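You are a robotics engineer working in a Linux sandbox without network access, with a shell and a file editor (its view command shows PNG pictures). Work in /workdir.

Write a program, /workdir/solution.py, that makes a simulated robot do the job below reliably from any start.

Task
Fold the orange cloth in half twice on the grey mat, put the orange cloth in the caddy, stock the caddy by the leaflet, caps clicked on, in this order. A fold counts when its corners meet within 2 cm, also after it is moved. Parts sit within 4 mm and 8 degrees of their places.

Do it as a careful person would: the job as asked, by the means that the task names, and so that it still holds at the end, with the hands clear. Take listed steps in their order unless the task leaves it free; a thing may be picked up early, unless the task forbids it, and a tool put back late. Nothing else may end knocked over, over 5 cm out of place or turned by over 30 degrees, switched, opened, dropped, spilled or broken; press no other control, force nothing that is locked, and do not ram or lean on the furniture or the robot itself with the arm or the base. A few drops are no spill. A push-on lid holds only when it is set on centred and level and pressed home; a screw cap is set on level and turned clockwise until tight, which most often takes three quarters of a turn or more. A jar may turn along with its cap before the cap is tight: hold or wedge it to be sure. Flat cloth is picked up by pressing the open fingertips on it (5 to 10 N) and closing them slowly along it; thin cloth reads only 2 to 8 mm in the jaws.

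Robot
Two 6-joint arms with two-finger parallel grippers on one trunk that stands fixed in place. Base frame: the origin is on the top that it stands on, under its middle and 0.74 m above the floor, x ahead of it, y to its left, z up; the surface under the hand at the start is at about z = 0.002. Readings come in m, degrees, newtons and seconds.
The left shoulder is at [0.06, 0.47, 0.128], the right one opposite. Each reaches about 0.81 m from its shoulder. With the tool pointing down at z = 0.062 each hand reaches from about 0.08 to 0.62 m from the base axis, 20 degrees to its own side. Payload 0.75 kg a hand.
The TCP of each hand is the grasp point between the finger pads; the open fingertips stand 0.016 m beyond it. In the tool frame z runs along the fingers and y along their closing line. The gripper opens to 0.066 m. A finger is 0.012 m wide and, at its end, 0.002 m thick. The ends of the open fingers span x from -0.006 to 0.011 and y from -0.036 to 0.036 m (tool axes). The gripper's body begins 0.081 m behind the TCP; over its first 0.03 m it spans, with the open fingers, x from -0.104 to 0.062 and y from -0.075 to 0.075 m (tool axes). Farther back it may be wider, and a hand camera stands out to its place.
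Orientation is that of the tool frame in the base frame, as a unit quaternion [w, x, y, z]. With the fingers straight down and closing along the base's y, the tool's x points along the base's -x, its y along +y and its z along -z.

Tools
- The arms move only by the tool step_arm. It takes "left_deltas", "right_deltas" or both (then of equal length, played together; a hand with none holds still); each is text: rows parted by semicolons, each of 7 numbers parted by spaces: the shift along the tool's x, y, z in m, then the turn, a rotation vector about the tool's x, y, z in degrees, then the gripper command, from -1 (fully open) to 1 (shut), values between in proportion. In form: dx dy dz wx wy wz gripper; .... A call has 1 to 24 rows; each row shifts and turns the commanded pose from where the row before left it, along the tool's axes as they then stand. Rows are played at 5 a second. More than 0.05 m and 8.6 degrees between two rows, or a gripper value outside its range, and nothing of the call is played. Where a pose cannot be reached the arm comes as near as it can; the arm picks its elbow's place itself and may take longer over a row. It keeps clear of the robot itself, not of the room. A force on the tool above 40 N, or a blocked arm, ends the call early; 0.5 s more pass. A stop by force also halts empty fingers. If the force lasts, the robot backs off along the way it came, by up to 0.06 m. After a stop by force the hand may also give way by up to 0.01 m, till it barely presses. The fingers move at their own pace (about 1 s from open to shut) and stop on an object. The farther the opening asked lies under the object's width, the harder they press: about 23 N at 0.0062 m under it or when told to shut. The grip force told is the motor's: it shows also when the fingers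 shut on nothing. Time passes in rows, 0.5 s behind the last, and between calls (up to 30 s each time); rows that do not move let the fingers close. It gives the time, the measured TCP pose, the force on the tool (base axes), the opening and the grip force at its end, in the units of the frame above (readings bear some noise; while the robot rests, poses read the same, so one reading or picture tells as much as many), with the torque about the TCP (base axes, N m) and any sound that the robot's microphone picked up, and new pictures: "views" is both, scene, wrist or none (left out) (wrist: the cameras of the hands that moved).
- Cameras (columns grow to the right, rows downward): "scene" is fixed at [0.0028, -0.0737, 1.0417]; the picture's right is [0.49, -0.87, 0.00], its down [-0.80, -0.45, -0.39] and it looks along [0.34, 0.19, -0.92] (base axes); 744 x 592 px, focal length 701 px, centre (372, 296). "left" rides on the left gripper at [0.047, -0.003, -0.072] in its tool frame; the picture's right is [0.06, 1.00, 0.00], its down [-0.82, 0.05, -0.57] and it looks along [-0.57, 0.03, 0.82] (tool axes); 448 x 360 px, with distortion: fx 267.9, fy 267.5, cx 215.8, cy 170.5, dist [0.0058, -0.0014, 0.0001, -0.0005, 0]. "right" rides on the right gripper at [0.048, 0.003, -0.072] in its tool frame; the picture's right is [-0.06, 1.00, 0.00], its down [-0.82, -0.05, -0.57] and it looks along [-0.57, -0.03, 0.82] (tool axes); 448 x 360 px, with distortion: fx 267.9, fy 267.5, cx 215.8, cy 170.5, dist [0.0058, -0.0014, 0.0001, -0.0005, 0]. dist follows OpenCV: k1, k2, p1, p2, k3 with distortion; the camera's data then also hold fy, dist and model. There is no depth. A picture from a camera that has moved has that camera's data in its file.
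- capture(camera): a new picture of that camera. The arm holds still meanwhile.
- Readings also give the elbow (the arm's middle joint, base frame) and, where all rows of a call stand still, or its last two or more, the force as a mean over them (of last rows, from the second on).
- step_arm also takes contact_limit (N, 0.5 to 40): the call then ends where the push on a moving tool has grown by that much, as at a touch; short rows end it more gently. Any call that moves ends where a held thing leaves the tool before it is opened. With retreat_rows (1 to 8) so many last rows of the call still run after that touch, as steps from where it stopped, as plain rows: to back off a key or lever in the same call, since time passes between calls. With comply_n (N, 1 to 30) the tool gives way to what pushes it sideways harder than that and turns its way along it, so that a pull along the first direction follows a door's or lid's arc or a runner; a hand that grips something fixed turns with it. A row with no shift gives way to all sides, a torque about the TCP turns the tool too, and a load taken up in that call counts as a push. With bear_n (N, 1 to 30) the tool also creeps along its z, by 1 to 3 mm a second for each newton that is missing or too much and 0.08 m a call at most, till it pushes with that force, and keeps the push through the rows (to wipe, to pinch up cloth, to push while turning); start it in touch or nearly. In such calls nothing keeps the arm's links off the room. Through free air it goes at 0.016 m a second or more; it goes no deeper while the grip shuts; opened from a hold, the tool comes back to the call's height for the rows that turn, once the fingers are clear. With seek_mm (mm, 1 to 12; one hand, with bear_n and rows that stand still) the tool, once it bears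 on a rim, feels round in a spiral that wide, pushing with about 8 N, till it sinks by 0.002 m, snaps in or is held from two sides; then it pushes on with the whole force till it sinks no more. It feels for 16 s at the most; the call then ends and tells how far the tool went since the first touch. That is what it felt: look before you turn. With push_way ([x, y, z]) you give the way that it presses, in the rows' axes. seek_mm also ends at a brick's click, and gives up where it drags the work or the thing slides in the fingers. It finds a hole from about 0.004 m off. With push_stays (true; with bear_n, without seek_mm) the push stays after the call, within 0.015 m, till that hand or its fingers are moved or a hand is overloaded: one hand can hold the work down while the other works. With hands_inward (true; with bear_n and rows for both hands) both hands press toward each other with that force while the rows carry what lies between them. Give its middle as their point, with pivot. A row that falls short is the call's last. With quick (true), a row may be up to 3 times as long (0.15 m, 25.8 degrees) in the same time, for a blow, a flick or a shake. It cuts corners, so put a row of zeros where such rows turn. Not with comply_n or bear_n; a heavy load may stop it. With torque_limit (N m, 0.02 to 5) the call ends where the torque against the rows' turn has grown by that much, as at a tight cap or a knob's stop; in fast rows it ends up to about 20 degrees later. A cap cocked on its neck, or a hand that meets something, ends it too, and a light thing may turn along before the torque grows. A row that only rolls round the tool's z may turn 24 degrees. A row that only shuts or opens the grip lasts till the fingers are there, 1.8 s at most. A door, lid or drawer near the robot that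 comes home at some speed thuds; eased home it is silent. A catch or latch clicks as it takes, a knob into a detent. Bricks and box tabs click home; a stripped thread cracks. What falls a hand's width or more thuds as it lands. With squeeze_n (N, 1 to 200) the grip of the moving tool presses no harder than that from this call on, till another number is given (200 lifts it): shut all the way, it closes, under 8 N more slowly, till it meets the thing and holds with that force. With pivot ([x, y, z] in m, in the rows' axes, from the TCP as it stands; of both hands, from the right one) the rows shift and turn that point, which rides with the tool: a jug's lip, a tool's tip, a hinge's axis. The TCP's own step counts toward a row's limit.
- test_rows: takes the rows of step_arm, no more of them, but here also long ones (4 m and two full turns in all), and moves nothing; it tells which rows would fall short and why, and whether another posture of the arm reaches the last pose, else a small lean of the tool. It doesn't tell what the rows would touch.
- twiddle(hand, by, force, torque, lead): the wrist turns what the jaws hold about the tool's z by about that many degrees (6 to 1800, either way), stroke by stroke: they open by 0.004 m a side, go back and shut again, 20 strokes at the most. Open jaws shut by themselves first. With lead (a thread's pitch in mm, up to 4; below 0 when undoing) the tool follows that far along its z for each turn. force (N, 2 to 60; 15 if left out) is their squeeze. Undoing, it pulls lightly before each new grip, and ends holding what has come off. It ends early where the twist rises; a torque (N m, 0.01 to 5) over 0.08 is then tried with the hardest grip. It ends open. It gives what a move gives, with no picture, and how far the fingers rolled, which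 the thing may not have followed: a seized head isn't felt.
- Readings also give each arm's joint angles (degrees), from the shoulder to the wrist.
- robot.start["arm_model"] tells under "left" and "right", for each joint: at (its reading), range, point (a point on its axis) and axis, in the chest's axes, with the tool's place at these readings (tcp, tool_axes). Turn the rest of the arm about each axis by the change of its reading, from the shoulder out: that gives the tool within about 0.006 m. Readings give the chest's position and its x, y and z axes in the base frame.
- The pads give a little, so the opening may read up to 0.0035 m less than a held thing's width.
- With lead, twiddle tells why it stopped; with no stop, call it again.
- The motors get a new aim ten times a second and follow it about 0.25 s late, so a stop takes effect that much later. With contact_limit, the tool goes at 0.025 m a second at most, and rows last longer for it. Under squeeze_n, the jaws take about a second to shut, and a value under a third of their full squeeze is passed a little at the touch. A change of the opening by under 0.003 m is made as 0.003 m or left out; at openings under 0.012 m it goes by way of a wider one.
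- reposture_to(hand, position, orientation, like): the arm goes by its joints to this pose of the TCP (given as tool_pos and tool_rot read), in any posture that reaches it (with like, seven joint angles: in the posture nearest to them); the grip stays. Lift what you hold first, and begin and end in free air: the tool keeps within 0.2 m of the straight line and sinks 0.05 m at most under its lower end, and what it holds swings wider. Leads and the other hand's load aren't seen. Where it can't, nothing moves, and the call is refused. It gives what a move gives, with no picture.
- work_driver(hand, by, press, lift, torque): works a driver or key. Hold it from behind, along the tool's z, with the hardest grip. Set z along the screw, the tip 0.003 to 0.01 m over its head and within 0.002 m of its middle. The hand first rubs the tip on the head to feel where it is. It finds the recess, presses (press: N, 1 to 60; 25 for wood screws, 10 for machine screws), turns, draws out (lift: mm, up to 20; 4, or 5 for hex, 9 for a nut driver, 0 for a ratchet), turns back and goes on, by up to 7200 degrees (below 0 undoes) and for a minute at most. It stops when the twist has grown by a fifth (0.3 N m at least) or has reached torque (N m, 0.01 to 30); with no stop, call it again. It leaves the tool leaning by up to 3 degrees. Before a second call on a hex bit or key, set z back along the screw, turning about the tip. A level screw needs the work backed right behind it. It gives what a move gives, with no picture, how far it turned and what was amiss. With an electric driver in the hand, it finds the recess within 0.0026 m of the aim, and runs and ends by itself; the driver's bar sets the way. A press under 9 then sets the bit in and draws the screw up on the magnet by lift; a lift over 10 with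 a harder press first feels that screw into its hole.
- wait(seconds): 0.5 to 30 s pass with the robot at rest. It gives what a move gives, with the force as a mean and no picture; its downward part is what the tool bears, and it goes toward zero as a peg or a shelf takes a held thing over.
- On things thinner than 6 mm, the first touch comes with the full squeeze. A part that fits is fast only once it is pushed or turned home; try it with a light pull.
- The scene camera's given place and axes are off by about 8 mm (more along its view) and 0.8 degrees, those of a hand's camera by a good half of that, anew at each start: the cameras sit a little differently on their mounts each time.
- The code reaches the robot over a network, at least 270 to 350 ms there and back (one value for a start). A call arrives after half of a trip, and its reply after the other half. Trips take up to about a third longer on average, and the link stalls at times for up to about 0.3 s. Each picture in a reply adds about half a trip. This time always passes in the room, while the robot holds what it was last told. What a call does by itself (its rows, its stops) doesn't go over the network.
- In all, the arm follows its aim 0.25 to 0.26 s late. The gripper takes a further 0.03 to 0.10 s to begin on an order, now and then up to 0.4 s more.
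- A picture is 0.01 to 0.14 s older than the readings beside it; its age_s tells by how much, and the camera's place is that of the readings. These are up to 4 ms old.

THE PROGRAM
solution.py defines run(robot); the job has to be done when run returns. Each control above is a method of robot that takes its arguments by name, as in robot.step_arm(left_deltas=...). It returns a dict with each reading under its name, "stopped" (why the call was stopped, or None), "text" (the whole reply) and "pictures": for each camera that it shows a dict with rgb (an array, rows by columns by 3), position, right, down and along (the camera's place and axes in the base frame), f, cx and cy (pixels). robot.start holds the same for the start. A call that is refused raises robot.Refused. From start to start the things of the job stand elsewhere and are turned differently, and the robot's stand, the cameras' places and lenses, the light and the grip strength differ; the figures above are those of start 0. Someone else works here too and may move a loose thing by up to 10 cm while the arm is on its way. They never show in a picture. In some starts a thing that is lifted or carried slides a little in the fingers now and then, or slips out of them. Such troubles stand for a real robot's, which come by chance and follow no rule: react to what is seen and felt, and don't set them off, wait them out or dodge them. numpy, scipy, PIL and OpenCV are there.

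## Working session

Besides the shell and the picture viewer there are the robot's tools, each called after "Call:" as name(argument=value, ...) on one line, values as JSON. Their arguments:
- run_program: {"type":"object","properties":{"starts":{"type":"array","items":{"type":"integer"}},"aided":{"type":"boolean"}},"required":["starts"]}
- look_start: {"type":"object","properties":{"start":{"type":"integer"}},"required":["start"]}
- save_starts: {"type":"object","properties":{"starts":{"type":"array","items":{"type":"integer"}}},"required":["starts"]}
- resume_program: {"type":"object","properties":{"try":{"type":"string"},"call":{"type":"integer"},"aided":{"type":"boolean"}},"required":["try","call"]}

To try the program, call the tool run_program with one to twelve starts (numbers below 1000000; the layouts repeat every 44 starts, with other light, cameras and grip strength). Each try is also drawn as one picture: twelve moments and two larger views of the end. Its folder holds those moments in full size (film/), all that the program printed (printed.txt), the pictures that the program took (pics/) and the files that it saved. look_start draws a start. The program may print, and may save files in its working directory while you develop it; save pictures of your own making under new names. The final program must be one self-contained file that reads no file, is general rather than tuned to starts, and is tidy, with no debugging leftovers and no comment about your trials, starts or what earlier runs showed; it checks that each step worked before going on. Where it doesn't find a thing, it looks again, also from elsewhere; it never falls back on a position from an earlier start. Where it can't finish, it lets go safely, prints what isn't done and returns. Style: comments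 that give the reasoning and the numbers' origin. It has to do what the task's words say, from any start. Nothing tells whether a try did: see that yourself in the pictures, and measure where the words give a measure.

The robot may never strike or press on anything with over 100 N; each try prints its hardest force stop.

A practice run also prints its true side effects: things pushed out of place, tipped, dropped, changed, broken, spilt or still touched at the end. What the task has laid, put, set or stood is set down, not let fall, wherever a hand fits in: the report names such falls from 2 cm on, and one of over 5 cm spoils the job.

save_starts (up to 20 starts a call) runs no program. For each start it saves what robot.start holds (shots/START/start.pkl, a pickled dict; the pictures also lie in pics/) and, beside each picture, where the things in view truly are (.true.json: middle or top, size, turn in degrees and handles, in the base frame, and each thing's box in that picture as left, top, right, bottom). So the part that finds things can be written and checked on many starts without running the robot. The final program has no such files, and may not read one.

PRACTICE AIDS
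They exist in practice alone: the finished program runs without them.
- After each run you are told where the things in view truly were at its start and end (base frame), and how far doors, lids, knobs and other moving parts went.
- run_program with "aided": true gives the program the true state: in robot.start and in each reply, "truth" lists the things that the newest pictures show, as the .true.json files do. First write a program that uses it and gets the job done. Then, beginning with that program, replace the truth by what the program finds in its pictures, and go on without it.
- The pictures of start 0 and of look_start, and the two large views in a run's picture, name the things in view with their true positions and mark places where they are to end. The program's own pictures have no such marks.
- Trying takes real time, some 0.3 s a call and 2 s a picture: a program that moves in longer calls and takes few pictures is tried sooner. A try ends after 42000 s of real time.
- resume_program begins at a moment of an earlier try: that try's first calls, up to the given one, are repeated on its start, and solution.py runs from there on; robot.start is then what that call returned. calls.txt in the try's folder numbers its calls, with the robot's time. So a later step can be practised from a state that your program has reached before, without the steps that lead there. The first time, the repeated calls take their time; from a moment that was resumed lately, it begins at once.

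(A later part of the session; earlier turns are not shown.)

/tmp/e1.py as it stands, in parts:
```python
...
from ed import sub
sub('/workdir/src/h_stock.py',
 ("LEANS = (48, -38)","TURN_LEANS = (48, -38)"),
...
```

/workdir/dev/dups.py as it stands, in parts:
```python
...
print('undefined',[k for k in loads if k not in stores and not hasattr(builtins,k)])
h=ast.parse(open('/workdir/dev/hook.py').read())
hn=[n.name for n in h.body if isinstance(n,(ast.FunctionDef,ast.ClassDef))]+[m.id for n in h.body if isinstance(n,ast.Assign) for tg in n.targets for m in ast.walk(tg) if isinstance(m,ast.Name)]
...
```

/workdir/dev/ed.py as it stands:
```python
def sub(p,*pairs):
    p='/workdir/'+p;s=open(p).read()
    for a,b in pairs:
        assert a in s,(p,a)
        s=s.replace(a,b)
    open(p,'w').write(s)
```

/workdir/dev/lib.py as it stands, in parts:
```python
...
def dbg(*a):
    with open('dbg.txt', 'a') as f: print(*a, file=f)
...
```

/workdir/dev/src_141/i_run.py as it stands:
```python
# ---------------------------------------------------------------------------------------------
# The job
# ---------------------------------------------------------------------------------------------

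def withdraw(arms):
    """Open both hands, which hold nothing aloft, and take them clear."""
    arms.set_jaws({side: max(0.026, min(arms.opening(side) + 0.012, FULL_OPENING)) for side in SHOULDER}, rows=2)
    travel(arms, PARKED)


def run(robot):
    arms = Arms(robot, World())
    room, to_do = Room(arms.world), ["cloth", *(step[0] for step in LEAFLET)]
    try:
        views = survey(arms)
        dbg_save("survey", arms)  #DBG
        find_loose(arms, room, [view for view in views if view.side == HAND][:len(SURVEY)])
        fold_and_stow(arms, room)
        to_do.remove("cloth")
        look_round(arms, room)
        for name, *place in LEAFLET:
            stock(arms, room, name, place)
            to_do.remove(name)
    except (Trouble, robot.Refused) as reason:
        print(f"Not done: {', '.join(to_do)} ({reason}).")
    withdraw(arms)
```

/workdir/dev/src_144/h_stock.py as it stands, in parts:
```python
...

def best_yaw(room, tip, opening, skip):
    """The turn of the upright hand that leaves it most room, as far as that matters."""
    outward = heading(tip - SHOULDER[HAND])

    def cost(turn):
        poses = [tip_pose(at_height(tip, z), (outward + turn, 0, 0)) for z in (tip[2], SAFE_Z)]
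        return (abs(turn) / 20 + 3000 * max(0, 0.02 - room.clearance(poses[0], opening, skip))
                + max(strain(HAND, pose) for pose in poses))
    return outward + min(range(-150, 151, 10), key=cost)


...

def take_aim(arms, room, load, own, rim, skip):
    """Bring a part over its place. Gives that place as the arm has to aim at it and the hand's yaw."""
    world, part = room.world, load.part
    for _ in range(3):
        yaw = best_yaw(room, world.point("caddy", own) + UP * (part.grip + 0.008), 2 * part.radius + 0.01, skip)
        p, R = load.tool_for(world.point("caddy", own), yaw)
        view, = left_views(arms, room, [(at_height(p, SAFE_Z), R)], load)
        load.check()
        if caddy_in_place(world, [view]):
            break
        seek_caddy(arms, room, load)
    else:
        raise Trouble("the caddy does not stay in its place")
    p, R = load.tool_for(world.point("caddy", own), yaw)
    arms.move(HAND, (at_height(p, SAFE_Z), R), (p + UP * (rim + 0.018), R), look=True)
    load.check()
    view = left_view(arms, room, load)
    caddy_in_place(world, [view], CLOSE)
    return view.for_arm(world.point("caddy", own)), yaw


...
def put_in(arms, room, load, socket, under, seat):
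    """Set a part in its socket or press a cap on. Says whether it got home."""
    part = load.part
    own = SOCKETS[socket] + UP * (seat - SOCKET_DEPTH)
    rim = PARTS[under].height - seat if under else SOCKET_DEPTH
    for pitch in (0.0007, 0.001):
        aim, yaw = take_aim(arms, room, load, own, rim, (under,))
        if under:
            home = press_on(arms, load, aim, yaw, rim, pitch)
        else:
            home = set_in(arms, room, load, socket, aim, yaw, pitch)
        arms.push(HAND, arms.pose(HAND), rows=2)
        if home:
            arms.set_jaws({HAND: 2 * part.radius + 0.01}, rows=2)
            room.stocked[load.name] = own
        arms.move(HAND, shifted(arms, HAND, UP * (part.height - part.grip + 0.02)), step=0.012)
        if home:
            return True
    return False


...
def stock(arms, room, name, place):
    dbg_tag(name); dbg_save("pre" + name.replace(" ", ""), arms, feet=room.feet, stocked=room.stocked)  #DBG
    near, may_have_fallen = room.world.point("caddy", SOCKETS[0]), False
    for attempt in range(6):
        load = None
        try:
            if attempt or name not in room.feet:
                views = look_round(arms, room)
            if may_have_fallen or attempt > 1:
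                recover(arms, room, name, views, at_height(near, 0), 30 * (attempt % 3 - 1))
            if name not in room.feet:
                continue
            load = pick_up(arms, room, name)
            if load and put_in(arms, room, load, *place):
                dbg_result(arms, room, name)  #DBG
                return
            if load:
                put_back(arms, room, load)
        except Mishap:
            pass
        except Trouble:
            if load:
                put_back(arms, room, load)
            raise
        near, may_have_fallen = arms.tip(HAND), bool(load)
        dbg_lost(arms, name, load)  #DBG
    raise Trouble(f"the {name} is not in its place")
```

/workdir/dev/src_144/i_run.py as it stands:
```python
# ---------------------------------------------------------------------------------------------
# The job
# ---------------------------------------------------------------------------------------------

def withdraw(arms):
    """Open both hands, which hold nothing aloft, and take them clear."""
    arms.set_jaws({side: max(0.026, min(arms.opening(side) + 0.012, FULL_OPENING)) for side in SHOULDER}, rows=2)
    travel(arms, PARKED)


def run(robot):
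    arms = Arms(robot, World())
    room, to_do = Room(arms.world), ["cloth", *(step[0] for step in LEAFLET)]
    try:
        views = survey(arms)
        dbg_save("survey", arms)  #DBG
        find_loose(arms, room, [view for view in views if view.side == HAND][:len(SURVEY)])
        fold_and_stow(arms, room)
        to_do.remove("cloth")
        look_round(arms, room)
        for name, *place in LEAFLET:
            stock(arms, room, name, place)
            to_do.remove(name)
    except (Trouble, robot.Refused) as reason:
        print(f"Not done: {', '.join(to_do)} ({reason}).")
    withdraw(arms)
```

```bash
cd /workdir; sed -i "s#/workdir/src/#src/#g" /tmp/e1.py; python /tmp/e1.py; python dev/build.py lib; grep -nE "\b(GU|GV|LV|PAT|CZ|CI|CO|RZ|WS|CS|CJ|WA|LR|SH_|SA|SI|SE)\b" dev/lib.py | head; python dev/dups.py; cat src/g_cloth.py; cat dev/hook.py | head -120
```

```text
dups []
unused []
Trouble unused methods []
Edges unused methods []
View unused methods []
World unused methods []
Map unused methods []
Arms unused methods []
Room unused methods []
Part unused methods []
Sheet unused methods []
Mishap unused methods []
Load unused methods []
undefined []
hook clash []
lines 2607 long 1
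# ---------------------------------------------------------------------------------------------
# Handling the cloth
# ---------------------------------------------------------------------------------------------

PINCH = 0.032       # a narrower pinch raises too low a pleat to hold
NIP = 0.026         # wide enough to straddle a crease
WIDE_NIP = 0.05     # and the corner of a packet
FOLD_WAY = 84       # about the heading that the first crease faces; both hands then reach both of its ends
LEANS = range(-30, 46, 5)
BANKS = (0, -15, 15, -30, 30, -45, 45)


def raised(stance, z):
    """Poses with the lowest corner of the fingertips, which are 0.01 wide, at this height."""
    return {side: tip_pose(at_height(tip, z + 0.005 * abs(np.sin(np.radians(angles[1])))), angles)
            for side, (tip, angles) in stance.items()}


def one_step(poses):
    return {side: [pose] for side, pose in poses.items()}


def shifted(arms, side, shift):
    p, R = arms.pose(side)
    return p + shift, R


def rise(arms, sides, height=0.05):
    return arms.move_all({side: [shifted(arms, side, UP * 0.02), shifted(arms, side, UP * height)]
                          for side in sides}, step=0.012)


def downward(arms, side, force=5):
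    """The options with which a call presses straight down; 5 N take hold of cloth."""
    return {"bear_n": force, "push_way": (-arms.pose(side)[1][2]).round(4).tolist()}


def lower(arms, stance, top):
    """Bring the fingertips to just over the cloth; the arms are too stiff to go further unfelt."""
    arms.move_all(one_step(raised(stance, top + 0.012)), step=0.01, rest=1)
    arms.settle(raised(stance, top + 0.008), 0.0015)
    arms.move_all(one_step(raised(stance, top + 0.004)), rest=1)


def come_down(arms, sheet, stance, opening, top=CLOTH_Z, at_hems=False):
    """Lower the hands after a close look. Gives the stance as that mends it, or None if the cloth is gone.

    Only hands at a flat hem are mended: the camera looks aslant, and so misplaces what is raised.
    """
    arms.jaws.update(dict.fromkeys(stance, opening))
    travel(arms, raised(stance, top + 0.05), look=True)
    mended = {}
    for side, (tip, angles) in stance.items():
        view = arms.view(side)
        shift = sheet.shift_in(view, tip) if at_hems else 0
        if shift is None or not sheet.still_in(view, tip):
            dbg("## GONE")  #DBG
            return None
        mended[side] = tip + shift, angles
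    lower(arms, mended, top)
    return mended


def rub(arms, side, place, opening, force, shift=None):
    """Press the fingertips on the cloth, draw them along if there is a shift, and lift them off."""
    arms.jaws[side] = opening
    arms.move(side, raised({side: place}, 0.045)[side])
    lower(arms, {side: place}, 0.008)
    arms.play({side: [(arms.joints(side), opening)] * 7}, **downward(arms, side, force))
    if shift is not None:
        track = arms.track({side: [shifted(arms, side, shift)]}, 0.003)[side]
        arms.play({side: track + track[-1:] * 2}, **downward(arms, side, force))
    rise(arms, [side])


def holds_cloth(arms, side):
    """One layer reads 0.0012, a pleat 0.002 and more, and empty fingers less than 0.0005."""
    return arms.opening(side) > 0.001


def pinch(arms, side, place, inward, top, attempts=3):
    """Press and shut the lowered fingers. Where the edge slides out of them, they try further in."""
    (tip, angles), opening = place, arms.jaws[side]
    for attempt in range(attempts):
        if attempt:
            arms.jaws[side] = opening
            rise(arms, [side], 0.025)
            lower(arms, {side: (tip + toward(inward) * 0.003 * attempt, angles)}, top)
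        arms.play({side: [(arms.joints(side), opening)] * 5}, squeeze_n=200, **downward(arms, side))
        # Under a limit to their squeeze the jaws shut within the one row.
        arms.play({side: [(arms.joints(side), 0)]}, squeeze_n=20, **downward(arms, side))
        dbg("pinch", side, arms.opening(side))  #DBG
        if holds_cloth(arms, side):
            return True
    return False


def shut_shifting(arms, side, shift, **options):
    """Shut the jaws while the hand shifts. It starts a row ahead, as the arm follows later than the jaws."""
    rows = int((arms.jaws[side] + 0.002) / 0.0072) + 1
    track = arms.track({side: [shifted(arms, side, shift)]}, norm(shift) / rows)[side]
    openings = np.linspace(arms.jaws[side], 0.013, len(track))
    arms.play({side: [(joints, opening) for (joints, _), opening in zip(track, openings)]}, squeeze_n=200, **options)
    arms.play({side: [(arms.joints(side), 0)]}, squeeze_n=20, **options)


def nip(arms, side, inward, force=3):
    """Take a crease that the lowered fingers straddle. Says whether they hold it.

    The hand goes inward as the jaws close, so the finger on the cloth stays put and drags no layer
    over another.
    """
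    arms.play({side: [(arms.joints(side), arms.jaws[side])] * 5}, squeeze_n=200, **downward(arms, side, force))
    shut_shifting(arms, side, inward * (arms.jaws[side] / 2 + 0.001), **downward(arms, side, force))
    return holds_cloth(arms, side)


def lift(arms, stance):
    """Lift the pinched cloth a little. Says whether all hands hold it; if not, all let go."""
    if all(holds_cloth(arms, side) for side in stance):
        arms.move_all(one_step(raised(stance, 0.04)), step=0.008, tied=True)
        if all(holds_cloth(arms, side) for side in stance):
            return True
    dbg("## MISS", [arms.opening(side) for side in stance])  #DBG
    arms.move_all(one_step(raised(stance, 0.014)), step=0.008, tied=True)
    let_go(arms, stance)
    return False


def take(arms, sheet, stance, opening, top=CLOTH_Z, at_hems=False):
    """Come down, pinch and lift. Says whether all hands hold the cloth."""
    stance = come_down(arms, sheet, stance, opening, top, at_hems)
    if not stance:
        return False
    for side, place in stance.items():
        pinch(arms, side, place, heading(sheet.middle - place[0]), top)
    return lift(arms, stance)


def let_go(arms, sides, opening=0.026):
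    arms.set_jaws(dict.fromkeys(sides, opening), rows=2)
    rise(arms, sides)


def swung(before, after):
    """Routes from stance to stance. Two hands go round their middle, which keeps the cloth taut."""
    steps = np.linspace(0, 1, 7)
    routes = {side: between(side, tip_pose(*before[side]), tip_pose(*after[side]), steps) for side in after}
    if len(routes) == 2:
        tips = [np.array([p + R @ TIP for p, R in routes[side]]) for side in SHOULDER]
        lines = tips[0] - tips[1]
        slack = (np.linspace(norm(lines[0]), norm(lines[-1]), len(steps)) - norm(lines))[:, None] * unit(lines)
        for side, sign in zip(SHOULDER, (1, -1)):
            routes[side] = [(p + sign * gap / 2, R) for (p, R), gap in zip(routes[side], slack)]
    return {side: route[1:] for side, route in routes.items()}


def lay(arms, plan, opening=0.026):
    """Follow a plan of plan_laying() and let go. If one hand loses the cloth, the other lays it down."""
    paces = [(0.015, 2), (0.015, 4)] + [(0.012, 0)] * (len(plan) - 4) + [(0.006, 1)]   # the rests calm its swing
    for k, (step, rest) in enumerate(paces, 1):
        routes = swung(plan[1], plan[2]) if k == 2 else {side: [tip_pose(*place)] for side, place in plan[k].items()}
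        if not (arms.move_all(routes, step=step, rest=rest, tied=True)
                or arms.move_all({side: route[-1:] for side, route in routes.items()}, step=step, rest=rest, tied=True)):
            dbg("## STOP", arms.reply["stopped"])  #DBG
            break
        dbg_leg(arms, k)  #DBG
    dbg("laid with", [arms.opening(side) for side in plan[0]], [arms.reply[side + "_contact_force"] for side in plan[0]])  #DBG
    let_go(arms, plan[0], opening)


def corner_choices(corner, along, across):
    """Pinches at a corner with the pleat along one edge, so that it sends no wave into the cloth."""
    tip = corner + toward(along) * 0.009 + toward(across) * (PINCH / 2 + 0.004)
    return [(2 * abs(off), tip, (along + flip + off, lean, 0))
            for flip in (0, 180) for off in range(-48, 49, 8) for lean in LEANS]


def edge_choices(edge, inward):
    """Pinches whose pleat runs inward from an edge."""
    return [(3 * abs(off), edge + toward(inward) * 0.01, (inward + flip + off, lean, 0))
            for flip in (0, 180) for off in (0, -6, 6, -12, 12) for lean in LEANS]


def carried(room, before, tips, yaws):
    """The next stance: at these places, at about these yaws and tilted as need be.

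    No wrist may pass the end of its range: it would roll back the long way and wring the cloth.
    """
    choices = {}
    for side, (_, (yaw, *tilt)) in before.items():
        roll = wrist_roll(side, before[side]) - (yaws[side] - yaw)
        places = [(2 * abs(off) + np.hypot(lean - tilt[0], bank - tilt[1]), tips[side], (yaws[side] + off, lean, bank))
                  for off in (0, -12, 12, -24, 24) for lean in LEANS for bank in {tilt[1], *BANKS}]
        choices[side] = [choice for choice in places if abs(wrist_roll(side, choice[1:]) - roll) < 130]
    return best_stance(room, choices, 0)


def glide(length, drag):
    """Stops (way still to go, height) that brush a hanging cloth's hem on the mat and lay it down.

    The hands go further than they sink, by drag, which sweeps the hem back and pulls it straight.
    """
    return [(length + drag, length + 0.02), (length - 0.025, length - 0.03), (0.012, 0.03), (0, 0.014)]


def plan_laying(room, choices, opening, ends, turns, way, stops):
    """Stances that pinch the cloth, lift it straight up, turn it and go along way to the ends, or None."""
    for stance in good_stances(room, choices, opening, (0, 0.05)):
        yaws = {side: angles[0] for side, (_, angles) in stance.items()}
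        legs = [({side: at_height(tip, stops[0][1]) for side, (tip, _) in stance.items()}, yaws)]
        legs += [({side: at_height(end - toward(way) * back, z) for side, end in ends.items()},
                  {side: yaws[side] + turns[side] for side in stance}) for back, z in stops]
        plan = [stance]
        for tips, turned in legs:
            plan.append(plan[-1] and carried(room, plan[-1], tips, turned))
        dbg_plan(plan)  #DBG
        if plan[-1]:
            return plan
    return None
# ---- dev only ----
import pickle, os, sys, time, traceback
np.set_printoptions(precision=4, suppress=True, linewidth=220)
LOG = []; TAG = ['']; OFF = [0]
def dbg(*a):
    with open('dbg.txt', 'a') as f: print(*a, file=f)
def dbg_tag(t): TAG[0] = t; dbg('##', t)
def dbg_img(name, im):
    os.makedirs('dbg', exist_ok=True); cv2.imwrite('dbg/%03d_%s.jpg' % (len(LOG) - 1, name), im)
def dbg_move(arms, tracks, options):
    r = arms.reply; LOG[-1][1]['_state'] = arms.world.state.copy()
    extra = [l for l in r['text'].split('\n') if not l.startswith(('left_', 'right_', 'chest', 'left joints', 'right joints', 'time_s', 'truth', 'stops so far'))]
    g=hands_gap({s:arms.pose(s) for s in SHOULDER})
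    if g<.012:dbg('## GAP %.0f'%(g*1e3))
    for s in tracks:
        dbg('%3d %4.0f' % (len(LOG) - 1, r['time_s']), s[0], 'n%d' % len(tracks[s]), np.round(arms.tip(s), 4), 'e', np.round(difference(arms.pose(s), arms.world.tool_pose(s, tracks[s][-1][0])), 1), 'F', r[s + '_contact_force'], 'op', r[s + '_opening'], r[s + '_grasp_force'], options or '', str(extra)[:300] if extra else '')
def dbg_truth(name):
    for _, r in LOG[::-1]:
        for t in r.get('truth', []):
            if t['name'] == name: return t
class Rec:
    def __init__(s, robot):
        s.r = robot; s.start = robot.start; s.Refused = robot.Refused; LOG.append(('start', dict(robot.start)))
    def __getattr__(s, name):
        def f(**k):
            r = getattr(s.r, name)(**k); d = dict(r); d['_call'] = (name, k); LOG.append((TAG[0], d)); return r
        return f
def dbg_key(r): return tuple(np.round(np.r_[r['time_s'], r['left_tool_pos'], r['right_tool_pos']], 4).tolist())
def dbg_save(name, arms, **extra):
    """state for resuming at the present call"""
    a = {k: v for k, v in vars(arms).items() if k not in ('robot', 'world', 'reply')}
    pickle.dump((dbg_key(arms.reply), dict(vars(arms.world)), a, extra), open('state_%s_%d.pkl' % (name, OFF[0] + len(LOG) - 1), 'wb'))
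    dbg('saved', name, OFF[0] + len(LOG) - 1, arms.reply['time_s'])
def dbg_resume(robot):
    """arms, extra for a resumed try, or None"""
    import glob
    if robot.start['time_s'] == 0: return None
    key = np.array(dbg_key(robot.start)); best = None
    for f in glob.glob('/workdir/runs/*/state_*.pkl'):
        try: k, w, a, extra = pickle.load(open(f, 'rb'))
        except Exception: continue
        d = np.abs(np.array(k) - key) @ np.r_[0.001, np.ones(6)]
        if best is None or d < best[0]: best = d, f, w, a, extra
    d, f, w, a, extra = best; dbg('resumed', f, d); OFF[0] = int(f[:-4].split('_')[-1])
    world = World(); vars(world).update(w); arms = Arms(robot, world); vars(arms).update({k: v for k, v in a.items() if k not in ('told', 'lead')})
    return arms, extra
def dbg_begin(robot):
    got = dbg_resume(robot)
    if got: return got[0]
    arms = Arms(robot, World()); survey(arms); w = arms.world
    for s in SHOULDER: dbg(s, np.round(w.arm(s), 1))
    for t, n in (('mat', 'grey mat'), ('caddy', 'teal cleaning caddy')): dbg(t, w.pose(t)[0], heading(w.pose(t)[1][:, 0]), dbg_truth(n))
    dbg_save('survey', arms); return arms
def dev_run(robot, main):
    try: main(Rec(robot))
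    except Exception: dbg(traceback.format_exc()); print(traceback.format_exc().split("\n")[-2][-120:])
    finally:
        for _, r in LOG:
            if 'pictures' in r: r['pictures'] = {c: {**P, 'rgb': None, 'png': cv2.imencode('.png', P['rgb'])[1]} for c, P in r['pictures'].items()}
        pickle.dump(LOG, open('log.pkl', 'wb'))
LIKE = []
def dbg_like(*a): LIKE.append(a)
SH=dict(zip(['bottle','blower','tube','pot','blue cap','black cap','lid'],['white spray bottle','red air blower','yellow swab tube','green putty pot','blue bottle cap','black tube cap','green pot lid']))
def dbg_name(): return os.getcwd().split('/')[-1].replace('start','')
def dbg_part(v,poses,tag):
    if not LOG:return
    im=cv2.resize(np.ascontiguousarray(v.rgb[...,::-1]),None,fx=2,fy=2,interpolation=cv2.INTER_CUBIC)
    P=[PARTS[n].outline(v,p)[0] for n,p in poses]+[v.world.point('caddy',e.at) for e in(CADDY_EDGES,RIM_EDGES)];P=np.vstack(P)
    for p in v.pixels(P)[v.depth(P)>.02]:cv2.circle(im,tuple(np.clip((p+.5)*2-.5,-1e4,1e4).round().astype(int).tolist()),2,(255,0,255),-1)
    cv2.putText(im,dbg_name()+' %d '%(len(LOG)-1)+tag,(3,40),0,1.4,(0,255,255),3);dbg_img('P_'+tag.replace(' ',''),im)
def dbg_lost(arms,name,load):
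    dbg('## LOST',name,'held' if load else 'pick',arms.reply['stopped'])
    if 'truth' in LOG[0][1]:arms.robot.capture(camera='scene');dbg(dbg_truth(SH[name]))
def dbg_result(arms,room,name):
    if 'truth' not in LOG[0][1]:return
    arms.robot.capture(camera='left');t=dbg_truth(SH[name]);c=dbg_truth('teal cleaning caddy');own=(np.array(t['centre'])-c['centre'])@rot_z(c['yaw'])
    dbg('## RESULT',name,((np.r_[own[:2],t['foot_top_z'][0]]-room.stocked[name])*1e3).round(1),t['tilt'],'caddy',c['centre'][:2],c['yaw'])
def dbg_held(arms,load,own=None):
    v=arms.view('left');dbg_part(v,[(load.name,load.pose(v.tool))],'held '+load.name)
    if 'truth' not in LOG[0][1]:return
    t=dbg_truth(SH[load.name]);c=dbg_truth('teal cleaning caddy');f=load.pose(arms.pose('left'))[0]
    tp=arms.world.point('caddy',(at_height(np.array(t['centre'])-c['centre'],0))@rot_z(c['yaw']))
    d=(at_height(tp,t['foot_top_z'][0])-f)@arms.pose('left')[1]
    dbg('true',(d*1e3).round(1),t['tilt'],'' if own is None else ('off',((tp-arms.world.point('caddy',own))@arms.pose('left')[1]*1e3)[:2].round(1).tolist()))
def dbg_at(arms,load,aim,f=''):
    dbg("at",f,((load.pose(arms.pose(HAND))[0]-aim)@arms.pose(HAND)[1]*[1e3,1e3,-1e3]).round(1),arms.reply["left_contact_force"][2],(arms.reply["stopped"] or "")[:12],arms.snaps)
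HEMS=[]
def dbg_hem(e,d):HEMS.append((e,d))
VIEWS=[[]];CORN=[None]
def dbg_views(v):VIEWS[0]=v
def dbg_shift(arms):
    t=dbg_truth('grey mat');p,R=arms.world.pose('mat');A=rot_z(wrap(heading(R[:,0])-90,180))
    return lambda q:at_height(p+A@(np.array(q)-t['top']),q[2])
def dbg_corners(arms):
    t=dbg_truth('orange cloth')
    if not t:return np.zeros((0,3))
    f=dbg_shift(arms);c=CORN[0]=np.array([f(q) for q in t['own_corners']])
    dbg('cloth',(c*1e3).round().astype(int).tolist(),t['lies_open'],t['top_z'],'sides',(norm(c-np.roll(c,1,0))*1e3).round().astype(int),'diag',(norm(c[:2]-c[2:])*1e3).round().astype(int))
    return c
def dbg_pair(d,corners,way=0):
    c=CORN[0];f=lambda p:'?' if c is None else (lambda d:str(d.argmin()) if d.min()<.012 else '%d~'%d.argmin() if d.min()<.03 else 'x')(norm(c[:,:2]-p[:2]))
    dbg('## pair','%d%s'%(d,'b' if way<0 else 'f'),'-'.join(f(v[0]) for v in corners.values()))
def dbg_plan(x):dbg('plan',[{s[0]:np.round(np.r_[st[s][0][:2]*1e3,wrap(st[s][1][0]),st[s][1][1:]]).astype(int).tolist() for s in st} if st else None for st in x])
def dbg_look(arms,sh,folds,way=None):
    tag=['heap' if len([1 for t,_ in LOG if t])==0 else 'laid','strip','packet','tray'][folds];dbg_tag(tag);c=dbg_corners(arms)
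    sides,gaps=sh.shape([0,FOLD_WAY,FOLD_WAY,FOLD_WAY][folds]);m=''
    if len(c) and folds:
        D=norm(c[:,None]-c);m='MIS %d'%(1e3*(np.sort(D,1)[:,1].max() if folds==1 else D.max()))
    dbg('sheet %s %.3f'%(tag,sh.area),(sides*1e3).round().astype(int).tolist(),(gaps*1e3).round().astype(int).tolist(),m,'unseen',sh.unseen)
    dbg_sheet(sh,c,tag,.19 if folds<2 else .12);dbg_save(tag,arms)
def dbg_sheet(sh,c,tag,half=.19):
    cell=half/300;u=np.arange(half,-half,-cell)[:600];m=sh.middle;X,Y=np.meshgrid(m[0]+u,m[1]+u,indexing='ij');P=np.stack([X,Y,X*0+.004],-1)
    acc=np.zeros((600,600,3));n=np.zeros((600,600,1))
    for v in VIEWS[0]:
        px=v.pixels(P).astype(np.float32);im=cv2.remap(np.ascontiguousarray(v.rgb[...,::-1]),px[...,0],px[...,1],cv2.INTER_CUBIC);s=v.sees(P)[...,None];acc+=im*s;n+=s
    im=(acc/np.maximum(n,1)).astype(np.uint8);f=lambda p:(int((m[1]+half-p[1])/cell),int((m[0]+half-p[0])/cell))
    for k,p in enumerate(c):cv2.circle(im,f(p),4,(0,255,0),2);cv2.putText(im,str(k),f(p),0,1,(255,255,255),2)
    cv2.putText(im,dbg_name()+' '+tag,(3,40),0,1.4,(0,255,255),3);dbg_img('S_'+tag,im)

FILM=[0]
```

```bash
cd /workdir; cat > /tmp/e2.py <<'EOF'
import sys; sys.path.insert(0,'/workdir/dev')
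from ed import sub
sub('src/h_stock.py',
 ('''def best_yaw(room, tip, opening, skip):
    """The turn of the upright hand that leaves it most room, as far as that matters."""''',
  '''def best_yaw(room, tip, opening, skip, wanted=0):
    """The turn of the upright hand that leaves it most room, as far as that matters."""'''),
 ("return (abs(turn) / 20 + 3000","return (abs(turn - wanted) / 20 + 3000"),
 ("def take_aim(arms, room, load, own, rim, skip):","def take_aim(arms, room, load, own, rim, skip, turn):"),
 ("2 * part.radius + 0.01, skip)\n","2 * part.radius + 0.01, skip, turn)\n"),
 ("""    for pitch in (0.0007, 0.001):
        aim, yaw = take_aim(arms, room, load, own, rim, (under,))""",
  """    for pitch, turn in ((0.0007, 0), (0.001, -50)):     # another posture has other errors
        aim, yaw = take_aim(arms, room, load, own, rim, (under,), turn)"""),
 ("""        except Trouble:
            if load:
                put_back""","""        except Exception:
            if load:
                put_back"""),
)
sub('src/i_run.py',
 ("""    except (Trouble, robot.Refused) as reason:
""","""    except Exception as reason:     # whatever it is, the hands still have to let go and get clear
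        dbg(traceback.format_exc())  #DBG
"""))
EOF
python /tmp/e2.py; python dev/build.py dev; python dev/dups.py | grep -v "\[\]"; timeout 550 python dev/t10.py "range(20)" 2>&1 | tail -22
```

```text
lines 2607 long 1
0 3s 2 84 [[216, 9], [493, -20]] [-6, 30, -15] 11/-34 4/-34 -3/-33 -7/-33 -16/-31 -15/-23 R 39/-3 | L [20, -45] [20, -45] [0, 0] [5, 0] R [-10, -15]
1 3s 2 84 [[216, 44], [493, 15]] [-6, 25, -15] 11/-34 4/-34 -3/-33 -7/-33 -8/-33 -8/-33 R 39/-3 | L [5, -45] [5, -45] [5, -45] [5, -30] R [-20, -15]
2 3s 2 84 [[216, 31], [493, 2]] [-6, 30, -10] 11/-34 4/-34 -3/-33 -7/-33 -8/-33 -8/-33 R 39/-3 | L [5, -45] [5, -45] [10, -15] [10, -15] R [-15, -15]
3 3s 2 84 [[216, 44], [493, 15]] [-6, 20, -15] 11/-34 4/-34 -3/-33 -7/-33 -8/-33 -8/-33 R 39/-3 | L [5, -45] [5, -45] [10, -15] [0, 0] R [-10, -30]
4 3s 2 84 [[216, 44], [493, 15]] [-6, 20, -15] 11/-34 4/-34 -3/-33 -7/-33 -8/-33 -8/-33 R 39/-3 | L [5, -45] [5, -45] [5, -45] [5, -30] R [-20, -15]
5 3s 2 84 [[216, 9], [493, -20]] [-6, 30, -15] 11/-34 4/-34 -3/-33 -7/-33 -8/-33 -7/-25 R 39/-3 | L [20, -45] [20, -45] [5, -15] [5, -15] R [-10, -15]
6 3s 2 84 [[216, 44], [493, 15]] [-6, 20, -15] 11/-34 4/-34 -3/-33 -7/-33 -8/-33 -8/-33 R 39/-3 | L [5, -45] [5, -45] [5, -30] [15, -15] R [-20, -15]
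7 3s 2 84 [[216, 9], [493, -20]] [-6, 30, -15] 11/-34 4/-34 -3/-33 -7/-33 -8/-33 -7/-25 R 39/-3 | L [20, -45] [20, -45] [5, -15] [0, -15] R [-10, -15]
8 3s 2 84 [[216, 44], [493, 15]] [-6, 25, -15] 11/-34 4/-34 -3/-33 -7/-33 -8/-33 -8/-33 R 39/-3 | L [5, -45] [5, -45] [5, -45] [5, -45] R [-20, -15]
9 3s 2 84 [[216, 44], [493, 15]] [-6, 20, -15] 11/-34 4/-34 -3/-33 -7/-33 -8/-33 -8/-33 R 39/-3 | L [5, -45] [5, -45] [5, -30] [15, -15] R [-20, -15]
10 3s 2 84 [[216, 44], [493, 15]] [-6, 20, -15] 11/-34 4/-34 -3/-33 -7/-33 -16/-31 -15/-23 R 39/-3 | L [5, -45] [5, -45] [10, 0] [10, 0] R [-15, -15]
11 3s 2 84 [[216, 44], [493, 15]] [-6, 20, -15] 11/-34 4/-34 -3/-33 -7/-33 -8/-33 -8/-33 R 39/-3 | L [5, -45] [5, -45] [5, -30] [5, -30] R [-20, -15]
12 3s 2 84 [[216, 44], [493, 15]] [-6, 20, -15] 11/-34 4/-34 -3/-33 -7/-33 -8/-33 -8/-33 R 39/-3 | L [5, -45] [5, -45] [0, -30] [0, -30] R [-20, -15]
13 3s 2 84 [[216, 44], [493, 15]] [-6, 20, -15] 11/-34 4/-34 -3/-33 -7/-33 -8/-33 -8/-33 R 39/-3 | L [5, -45] [5, -45] [5, -45] [5, -45] R [-20, -15]
14 3s 3 84 [[216, -42], [493, -71]] [-6, 30, -15] 11/-34 4/-34 -3/-33 -7/-33 -8/-33 -7/-25 R 39/-3 | L [35, -45] [30, -45] [10, -15] [10, -15] R [-10, 0]
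15 3s 2 84 [[216, 44], [493, 15]] [-6, 25, -15] 11/-34 4/-34 -3/-33 -7/-33 -8/-33 -8/-33 R 39/-3 | L [5, -45] [5, -45] [5, -30] [15, -15] R [-20, -15]
16 3s 2 84 [[216, 9], [493, -20]] [-6, 30, -15] 11/-34 4/-34 -3/-33 -7/-33 -8/-33 -7/-25 R 39/-3 | L [20, -45] [20, -45] [5, -15] [0, -15] R [-10, -15]
17 3s 2 84 [[216, 44], [493, 15]] [-6, 20, -15] 11/-34 4/-34 -3/-33 -7/-33 -8/-33 -8/-33 R 39/-3 | L [5, -45] [5, -45] [5, -30] [15, -15] R [-20, -15]
18 3s 2 84 [[216, 44], [493, 15]] [-6, 20, -15] 11/-34 4/-34 -3/-33 -7/-33 -8/-33 -8/-33 R 39/-3 | L [5, -45] [5, -45] [5, -45] [5, -45] R [-20, -15]
19 3s 2 84 [[216, 44], [493, 15]] [-6, 20, -15] 11/-34 4/-34 -3/-33 -7/-33 -8/-33 -8/-33 R 39/-3 | L [5, -45] [5, -45] [5, -45] [5, -30] R [-20, -15]
```

Call:
run_program(starts=[102,92,143,95,94,89,90,97,98,100,101,105], aided=true)

```text
start 102: the simulator could not run this start; take another

start 92: the simulator could not run this start; take another

start 143: the simulator could not run this start; take another

start 95: the simulator could not run this start; take another

start 94: the simulator could not run this start; take another

start 89: the simulator could not run this start; take another

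start 90: the simulator could not run this start; take another

start 97: the simulator could not run this start; take another

start 98: the simulator could not run this start; take another

start 100: the simulator could not run this start; take another

start 101: the simulator could not run this start; take another

start 105: the simulator could not run this start; take another
```

```bash
cd /workdir; ls -t runs | head -5; ls -la solution.py; python -c "
import ast;ast.parse(open('solution.py').read());print('parses')"; df -h /workdir /tmp | tail -2; du -sh runs; free -m | head -2
```

```text
145_start100
145_start92
145_start90
145_start94
145_start105
-rw-r--r-- 1 agent agent 142864 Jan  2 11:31 solution.py
parses
/dev/vda        252G   10G   72G  13% /
/dev/vda        252G   10G   72G  13% /
7.7G	runs
               total        used        free      shared  buff/cache   available
Mem:            3984         316        3739          13         105        3668
```

```bash
cd /workdir; for d in runs/145_*; do echo $d $(ls $d | tr '\n' ' ' | cut -c1-200); done; tail -3 runs/145_start92/dbg.txt 2>/dev/null | cut -c1-200; cat runs/145_start92/printed.txt 2>/dev/null | tail -3
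```

```text
runs/145_start100 dbg dbg.txt pics printed.txt solution.py state_laid_104.pkl state_laid_125.pkl state_laid_135.pkl state_laid_148.pkl state_laid_28.pkl state_laid_58.pkl state_laid_79.pkl state_survey_25.pkl
runs/145_start101 dbg dbg.txt pics printed.txt solution.py state_laid_28.pkl state_laid_33.pkl state_laid_60.pkl state_laid_80.pkl state_laid_90.pkl state_strip_110.pkl state_survey_25.pkl
runs/145_start102 dbg dbg.txt pics printed.txt solution.py state_laid_28.pkl state_laid_65.pkl state_laid_82.pkl state_packet_147.pkl state_strip_104.pkl state_survey_25.pkl
runs/145_start105 dbg dbg.txt pics printed.txt solution.py state_laid_106.pkl state_laid_126.pkl state_laid_137.pkl state_laid_56.pkl state_packet_214.pkl state_prebottle_239.pkl state_strip_158.pkl state_survey_25.pkl
runs/145_start143 dbg dbg.txt pics printed.txt solution.py state_laid_28.pkl state_laid_49.pkl state_laid_62.pkl state_laid_72.pkl state_packet_172.pkl state_strip_94.pkl state_survey_25.pkl
runs/145_start89 dbg dbg.txt pics printed.txt solution.py state_laid_26.pkl state_laid_45.pkl state_laid_55.pkl state_packet_160.pkl state_prebottle_186.pkl state_strip_76.pkl state_survey_23.pkl state_tray_180.pkl
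runs/145_start90 dbg dbg.txt pics printed.txt solution.py state_laid_28.pkl state_laid_47.pkl state_laid_57.pkl state_laid_67.pkl state_packet_175.pkl state_strip_96.pkl state_survey_25.pkl state_tray_194.pkl
runs/145_start92 dbg dbg.txt pics printed.txt solution.py state_laid_27.pkl state_laid_55.pkl state_laid_68.pkl state_packet_152.pkl state_strip_89.pkl state_survey_24.pkl state_tray_170.pkl
runs/145_start94 dbg dbg.txt pics printed.txt solution.py state_laid_100.pkl state_laid_105.pkl state_laid_110.pkl state_laid_115.pkl state_laid_120.pkl state_laid_125.pkl state_laid_130.pkl state_laid_135.pkl state_l
runs/145_start95 dbg dbg.txt pics printed.txt solution.py state_laid_37.pkl state_laid_56.pkl state_laid_66.pkl state_laid_78.pkl state_packet_151.pkl state_strip_97.pkl state_survey_25.pkl
runs/145_start97 dbg dbg.txt pics printed.txt solution.py state_laid_109.pkl state_laid_28.pkl state_laid_50.pkl state_laid_74.pkl state_laid_96.pkl state_strip_129.pkl state_survey_25.pkl
runs/145_start98 dbg dbg.txt pics printed.txt solution.py state_laid_102.pkl state_laid_113.pkl state_laid_125.pkl state_laid_28.pkl state_laid_49.pkl state_laid_61.pkl state_laid_72.pkl state_laid_82.pkl state_strip_
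sheet tray 0.256 [145, 140, 138, 138] [4, 2, 3, 9] MIS 12 unseen 0
saved tray 170 457.0
beyond [-0.0025 -0.0106]
```

```bash
cd /workdir; cat dev/c.sh; bash dev/c.sh 145 | cut -c1-900; ls -l --time-style=full-iso runs/145_*/dbg.txt | awk '{print $7,$9}'
```

```text
# c.sh run : one line per start
for d in /workdir/runs/$1*; do echo -n "${d##*_start}: "; grep -h '^sheet\|^## \(pair\|toss\|MISS\|GONE\|STOP\|GAP\)\|Trouble:\|Error' $d/dbg.txt | sed 's/^## //; s/^sheet \(.\)[a-z]* \([0-9.]*\) .*\] \(MIS \([0-9]*\)\)\? unseen.*/\1\2(\4)/; s/()//; s/\([a-z]\)0\./\1./; s/pair /P/' | cut -c1-60 | tr '\n' ' '; echo; done
100: l.283 P249b 0-2 MISS [0.0, 0.0027] l.272 toss right l.418 P229b x-1~ l.588 P232f x-2 l.890 l.997 l.988 
101: l.277 P209b 0-x GONE l.277 P206b x-2 l.505 P167f 0-3 l.920 l1.001 s.527(10) 
102: l.399 P158f 3-2 l.901 l1.002 s.531(8) p.248(29) STOP the cloth does not lie as it should toss right 
105: GAP -1 GAP -2 GAP -3 l.092 P102b x-x MISS [0.0006, 0.0] l.353 P174f x-x l.936 l1.006 s.534(19) p.267(168) t.268(19) 
143: l.364 P184b 3-0 l.942 l1.007 l1.025 s.537(6) p.270(16) 
89: l.369 P143f 3-2 l.936 l1.009 s.532(14) p.264(8) t.258(9) 
90: l.288 P197f 3-2 l.954 l1.012 l1.021 s.525(11) p.265(13) t.264(18) 
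92: l.412 P131b 3-0 l.973 l1.016 s.528(6) p.269(12) t.256(12) 
94: l.300 P190b 0-2 l.418 P210f 0~-1 GONE l.418 P316b x-2 l.422 P156f x-1 GONE l.423 toss right GONE l.423 toss right GONE l.423 toss right GONE l.423 toss right GONE l.423 toss right GONE l.424 toss right GONE l.423 toss right GONE l.422 toss right GONE l.423 toss right GONE l.423 toss right GONE l.423 toss right GONE l.423 toss right GONE l.423 toss right GONE l.423 toss right GONE l.424 toss right GONE l.424 toss right GONE l.423 toss right GONE l.423 toss right GONE l.423 toss right GONE l.423 toss right GONE l.423 toss right GONE l.423 toss right GONE l.423 toss right GONE 
95: l.354 P206b 3-0 l.966 l1.008 l1.028 s.541(9) p.278(15) 
97: l.391 P220f 3-x l.431 P190f 3~-1 l.646 P159b 0-1 l.972 l1.011 s.530(10) 
98: l.401 P174f 3-2 l.894 l.976 l.989 l.987 P144b 0-1~ l.928 l.976 l.997 s.532(15) 
12:58:28.041444737 runs/145_start100/dbg.txt
12:58:26.021444652 runs/145_start101/dbg.txt
12:58:26.121444656 runs/145_start102/dbg.txt
11:48:03.485266553 runs/145_start105/dbg.txt
12:58:26.093444655 runs/145_start143/dbg.txt
12:58:26.005444652 runs/145_start89/dbg.txt
12:58:26.009444652 runs/145_start90/dbg.txt
12:58:27.527672082 runs/145_start92/dbg.txt
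12:58:26.513444673 runs/145_start94/dbg.txt
11:48:03.605266558 runs/145_start95/dbg.txt
12:58:26.117444656 runs/145_start97/dbg.txt
12:58:26.057444654 runs/145_start98/dbg.txt
```

```bash
cd /workdir; cat src/f_sheet.py; ls runs/145_start94/dbg | head -20; grep -n "GONE" -B6 runs/145_start94/dbg.txt | sed -n 1,40p | cut -c1-230
```

```text
# ---------------------------------------------------------------------------------------------
# Seeing the cloth
# ---------------------------------------------------------------------------------------------

SIDE = 0.278        # of the cloth, as it measures lying flat
CLOTH_Z = 0.004     # the top of one layer on the mat


class Sheet:
    """The cloth's outline as the views show it at the height of an edge that lies on the mat."""

    @classmethod
    def seen_in(cls, views, middle, z=CLOTH_Z):
        """The largest orange thing round this place, or None."""
        grid = Map(middle - 0.36, middle + 0.36, 0.001)
        masks, seen = zip(*(grid.warp(view, view.orange(), z) for view in views))
        share = (np.array(masks) * seen).sum(0) / np.maximum(np.sum(seen, 0), 1)
        found = blobs(share > 0.5, 5000)
        dbg_views(views)  #DBG
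        return cls(grid, ndimage.binary_fill_holes(found[0]), share, np.any(seen, 0)) if found else None

    def __init__(self, grid, mask, share, seen):
        self.grid, self.mask, self.share, self.seen = grid, mask, share, seen
        self.unseen = np.sum(grow(mask, 3) & ~seen)
        self.area = self.mask.sum() * self.grid.cell ** 2 / SIDE ** 2
        self.middle = self.grid.to_table(np.argwhere(self.mask).mean(0)[::-1], 0)
        rim = max(cv2.findContours(self.mask.astype(np.uint8), cv2.RETR_EXTERNAL, cv2.CHAIN_APPROX_NONE)[0], key=len)
        self.yaw = cv2.minAreaRect(rim)[2]
        # The outline runs anticlockwise, with a point for each mm.
        rim = ndimage.gaussian_filter1d(rim[::-1, 0].astype(float), 1, 0, mode="wrap")
        run = np.r_[0, np.cumsum(norm(np.diff(rim, axis=0)))]
        self.rim = self.grid.to_table(np.stack([np.interp(np.arange(run[-1]), run, c) for c in rim.T], 1), 0)

    def taut(self):
        """The same with its hollows bridged, as where a hem bows up between its corners."""
        hull = cv2.convexHull(cv2.findNonZero(self.mask.astype(np.uint8)))
        return Sheet(self.grid, cv2.fillConvexPoly(np.zeros(self.mask.shape, np.uint8), hull, 1) > 0, self.share, self.seen)

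    def border(self, way):
        """The straight line along the side that faces about this way, as (point, outward heading)."""
        way += wrap(self.yaw - way, 90)
        offsets = self.rim - self.middle
        out, along = offsets @ toward(way), offsets @ toward(way + 90)
        keep = (out > 0) & (np.abs(along) < 0.75 * np.abs(along).max())
        fit = least_squares(lambda line: line[0] + line[1] * along[keep] - out[keep], [np.median(out[keep]), 0],
                            loss="cauchy", f_scale=0.001).x
        return self.middle + toward(way) * fit[0], way - np.degrees(np.arctan(fit[1]))

    def frame(self, way):
        """Where the four borders meet, anticlockwise from the corner ahead and to the left."""
        lines = [self.border(way + 90 * k) for k in range(4)]
        normals = np.array([toward(h)[:2] for _, h in lines])
        reach = np.array([p @ toward(h) for p, h in lines])
        return np.array([at_height(np.linalg.solve(normals[[k, k - 3]], reach[[k, k - 3]]), 0) for k in range(4)])

    def shape(self, way):
        """The frame's sides, and how far each of its corners lies off the outline."""
        frame = self.frame(way)
        return norm(frame - np.roll(frame, -1, 0)), np.array([norm(self.nearest(p) - p) for p in frame])

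    def shift_in(self, view, near):
        """How a close view has the straight edge at this place shifted, or None if it is not there."""
        along = unit(np.roll(self.rim, -3, 0) - np.roll(self.rim, 3, 0))
        points = self.rim + UP * CLOTH_Z
        keep = np.flatnonzero((norm(self.rim - at_height(near, 0)) < 0.05) & view.sees(points))[::2]
        points, outward = points[keep], np.cross(along[keep], UP)
        i, found, _ = view.find_edges(points, along[keep], outward, -view.tealness, 18, 0.15)
        beyond = ((view.on_plane(found, CLOTH_Z) - points[i]) * outward[i]).sum(1)
        if len(i) == 0 or np.sum(np.abs(beyond - np.median(beyond)) < 0.003) < 0.35 * len(keep):
            return None
        dbg("shift %.1f" % (np.median(beyond) * 1e3), np.sum(np.abs(beyond - np.median(beyond)) < 0.003), len(keep))  #DBG
        return unit(outward.sum(0)) * np.median(beyond)

    def still_in(self, view, near):
        """Whether a close view has most of the cloth round this place where it was."""
        points = self.grid.points(CLOTH_Z)[::2, ::2]
        inside = grow(self.mask, -5)[::2, ::2] & (norm(points - near) < 0.035) & view.sees(points)
        orange = sample(view.orange(), view.pixels(points[inside]), 0, False) > 0
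        dbg("still", orange.sum(), inside.sum())  #DBG
        return orange.sum() >= 0.6 * inside.sum()

    def nearest(self, p):
        return self.rim[np.argmin(norm(self.rim - at_height(p, 0)))]

    def edge(self, p, way):
        """Where a line from p leaves the cloth, as a mean over the width of a pinch."""
        offsets = self.rim - at_height(p, 0)
        near = (np.abs(offsets @ toward(way + 90)) < 0.016) & (offsets @ toward(way) > 0)
        return at_height(p, 0) + toward(way) * np.median(offsets[near] @ toward(way))

    def peaks(self):
        """Points of the outline that may be corners: (doubt, index in the outline, inward heading).

        A corner that lies free is sharp, square and at the same place in all views; the end of a
        fold is blunter, and as it stands higher the views disagree about it.
        """
        def chords(mm):
            return [unit(np.roll(self.rim, -sign * mm, 0) - self.rim) for sign in (1, -1)]

        def angles(mm):
            ahead, behind = chords(mm)
            return np.degrees(np.arctan2(np.cross(ahead, behind)[:, 2], (ahead * behind).sum(1))) % 360

        fine, mid, coarse = angles(5), angles(11), angles(22)
        disputed = ndimage.uniform_filter(4 * self.share * (1 - self.share), 21)
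        result = []
        for k in np.flatnonzero((mid == ndimage.minimum_filter1d(mid, 31, mode="wrap")) & (mid < 145)):
            doubt = max(0, fine[k] - 105) + abs(mid[k] - 92) / 2 + abs(coarse[k] - 88) / 2
            doubt += 200 * sample(disputed, self.grid.to_cells(self.rim[k:k + 1]))[0]
            result.append((doubt, k, heading(sum(chords(22))[k])))
        return sorted(result)

    def hems(self):
        """Pairs of peaks that may be the ends of one hem, as (doubt, [(corner, along the hem, across it)] * 2).

        Between neighbouring corners the outline is no longer than the hem and winds little; on
        its way to the opposite corner it has to get round a third one.
        """
        ways = np.roll(self.rim, -8, 0) - np.roll(self.rim, 8, 0)
        ways = np.degrees(np.arctan2(ways[:, 1], ways[:, 0]))
        winding = np.abs(wrap(np.roll(ways, -1) - ways))
        result = []
        for (doubt, i, inward), (other_doubt, j, other_inward) in itertools.permutations(self.peaks()[:8], 2):
            between_them = np.arange(i, i + (j - i) % len(self.rim)) % len(self.rim)
            chord = self.rim[j] - self.rim[i]
            if 0.1 < norm(chord) < SIDE + 0.012 and len(between_them) < 0.55 * len(self.rim):
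                ends = (self.rim[i], inward - 45, inward + 45), (self.rim[j], other_inward + 45, other_inward - 45)
                askew = abs(wrap(ends[0][1] - heading(chord))) + abs(wrap(ends[1][1] - heading(-chord)))
                doubts = (doubt, other_doubt, askew / 6, winding[between_them[18:-18]].sum() / 5,
                          max(0, len(between_them) - 1000 * SIDE) / 2, 300 * max(0, 0.18 - norm(chord)))
                dbg_hem(ends, doubts)  #DBG
                result.append((sum(doubts), ends))
        return sorted(result, key=lambda hem: hem[0])


def caddy_side(world):
    """How far right the caddy reaches."""
    return world.point("caddy", box_points(BLOCK[0], TRAY[1], 1))[:, 1].min()


def work_place(world):
    """Where the cloth is spread: as far left as the mat, the caddy and the right hand's reach allow."""
    x, y, _ = world.pose("mat")[0]
    return np.array([x - 0.035, min(0.03, y + MAT_HALF[0] - 0.004, caddy_side(world) - 0.02) - SIDE / 2 - 0.016, 0])


def look_at_cloth(arms, caddy_first=False):
    """Three views from nearly straight above, turned so that the fingers hide different parts.

    If they miss some of the cloth, more are added from round about.
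    """
    arms.jaws.update(dict.fromkeys(SHOULDER, FULL_OPENING))
    place, tray, views = work_place(arms.world), arms.world.point("caddy", TRAY_MIDDLE), []
    on_mat = [("right", place + [*offset, 0]) for offset in ((0.03, 0), (0.03, 0.1), (0, -0.12), (-0.08, 0.03))]
    at_caddy = [("left", tray + [*offset, 0]) for offset in ((0, 0), (-0.1, -0.08))]
    for side, target in at_caddy + on_mat if caddy_first else on_mat + at_caddy:
        others, fresh = {other: PARKED[other] for other in SHOULDER if other != side}, []
        for turn in (60, 0, -60):
            poses = (looking_at(target, heading(target - SHOULDER[side]) + turn, lean, 0.245) for lean in (-20, -10, 0))
            pose = next((pose for pose in poses if reachable(side, *pose)), None)
            if pose:
                travel(arms, {side: pose, **({} if fresh else others)}, look=True)
                fresh.append(arms.view(side))
        arms.world.adjust(fresh, ("mat", "caddy"), CLOSE)
        views += fresh
        sheet = views and Sheet.seen_in(views, target)
        if sheet and sheet.unseen < 150:
            break
    if not sheet:
        raise Trouble("the cloth was not found")
    return sheet
028_S_laid.jpg
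048_S_laid.jpg
053_S_laid.jpg
075_S_laid.jpg
080_S_laid.jpg
085_S_laid.jpg
090_S_laid.jpg
095_S_laid.jpg
100_S_laid.jpg
105_S_laid.jpg
110_S_laid.jpg
115_S_laid.jpg
120_S_laid.jpg
125_S_laid.jpg
130_S_laid.jpg
135_S_laid.jpg
140_S_laid.jpg
145_S_laid.jpg
150_S_laid.jpg
155_S_laid.jpg
90-saved laid 48 170.8
91-plan [{'l': [161, 23, -41, -20, 0], 'r': [363, -118, -40, 0, 0]}, {'l': [161, 23, -41, 5, -15], 'r': [363, -118, -40, 0, 15]}, {'l': [207, 7, -90, 20, 0], 'r': [207, -257, -90, 0, 0]}, {'l': [272, 7, -90, 20, 0], 'r': [272, -25
92-## pair 210f 0~-1
93- 49  179 l n19 [0.1609 0.0248 0.0531] e [ 0.2  1.5 -2.6  0.2 -0.2 -0.1] F [1.4, -1.4, 1.8] op 0.032 0.0  
94- 49  179 r n19 [ 0.3636 -0.1166  0.0547] e [ 1.   1.5  0.7 -0.  -0.1  0.1] F [0.6, 0.7, 2.7] op 0.032 0.1  
95-still 62 181
96:## GONE
--
154-saved laid 75 260.4
155-plan [{'l': [154, 8, -24, -20, 0], 'r': [355, -121, -49, -5, 0]}, {'l': [154, 8, -24, 5, -15], 'r': [355, -121, -49, -5, 15]}, {'l': [208, 7, -90, 20, 0], 'r': [208, -257, -90, -5, 15]}, {'l': [273, 7, -90, 20, 0], 'r': [273, 
156-## pair 156f x-1
157- 76  269 l n20 [0.1536 0.0079 0.0539] e [-1.  -0.4 -1.8  0.1 -0.7 -0.3] F [0.1, -1.8, 1.9] op 0.0323 0.0  
158- 76  269 r n20 [ 0.3523 -0.1222  0.0534] e [-3.2 -0.8 -1.   0.5  0.1  0. ] F [1.0, 1.6, 2.4] op 0.0316 0.1  
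159-still 37 207
160:## GONE
--
169-sheet laid 0.423 [281, 261, 76, 144] [41, 3, 25, 1]  unseen 25
170-saved laid 80 285.1
171-plan [{'r': [165, 3, -40, -10, 0]}, {'r': [165, 3, -40, -20, 15]}, {'r': [262, 5, -40, -15, 30]}, {'r': [274, -17, -40, -15, 30]}, {'r': [396, -227, -40, -15, 30]}, {'r': [402, -238, -40, -15, 30]}]
172-## toss right
173- 81  291 r n12 [0.1656 0.0036 0.0565] e [ 0.7  0.7  1.6  0.4 -0.5 -0.3] F [0.9, 1.1, 2.1] op 0.0323 0.1  
174-still 109 307
175:## GONE
--
184-sheet laid 0.423 [201, 259, 89, 130] [9, 3, 27, 1]  unseen 0
185-saved laid 85 306.5
186-plan [{'r': [165, 2, -40, -10, 0]}, {'r': [165, 2, -40, -20, 15]}, {'r': [285, -266, -40, -20, 15]}, {'r': [294, -242, -40, -20, 15]}, {'r': [377, -14, -40, -20, 15]}, {'r': [381, -3, -40, -20, 15]}]
187-## toss right
188- 86  312 r n12 [0.1631 0.0064 0.0552] e [-1.5  4.1  0.3  0.1 -0.1  0.1] F [1.2, 1.4, 2.0] op 0.032 0.3  
189-still 112 300
190:## GONE
--
199-sheet laid 0.423 [191, 253, 98, 127] [9, 7, 28, 2]  unseen 0
200-saved laid 90 327.6
201-plan [{'r': [165, 3, -40, -10, 0]}, {'r': [165, 3, -40, -20, 15]}, {'r': [337, 25, -40, -10, 45]}, {'r': [337, 0, -40, -10, 45]}, {'r': [337, -243, -40, -10, 45]}, {'r': [337, -255, -40, 0, 0]}]
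202-## toss right
203- 91  333 r n11 [0.1648 0.0038 0.0561] e [-0.2  1.2  1.2  0.2 -0.   0.2] F [0.7, 1.3, 2.7] op 0.0326 0.0  
204-still 115 324
205:## GONE
--
```

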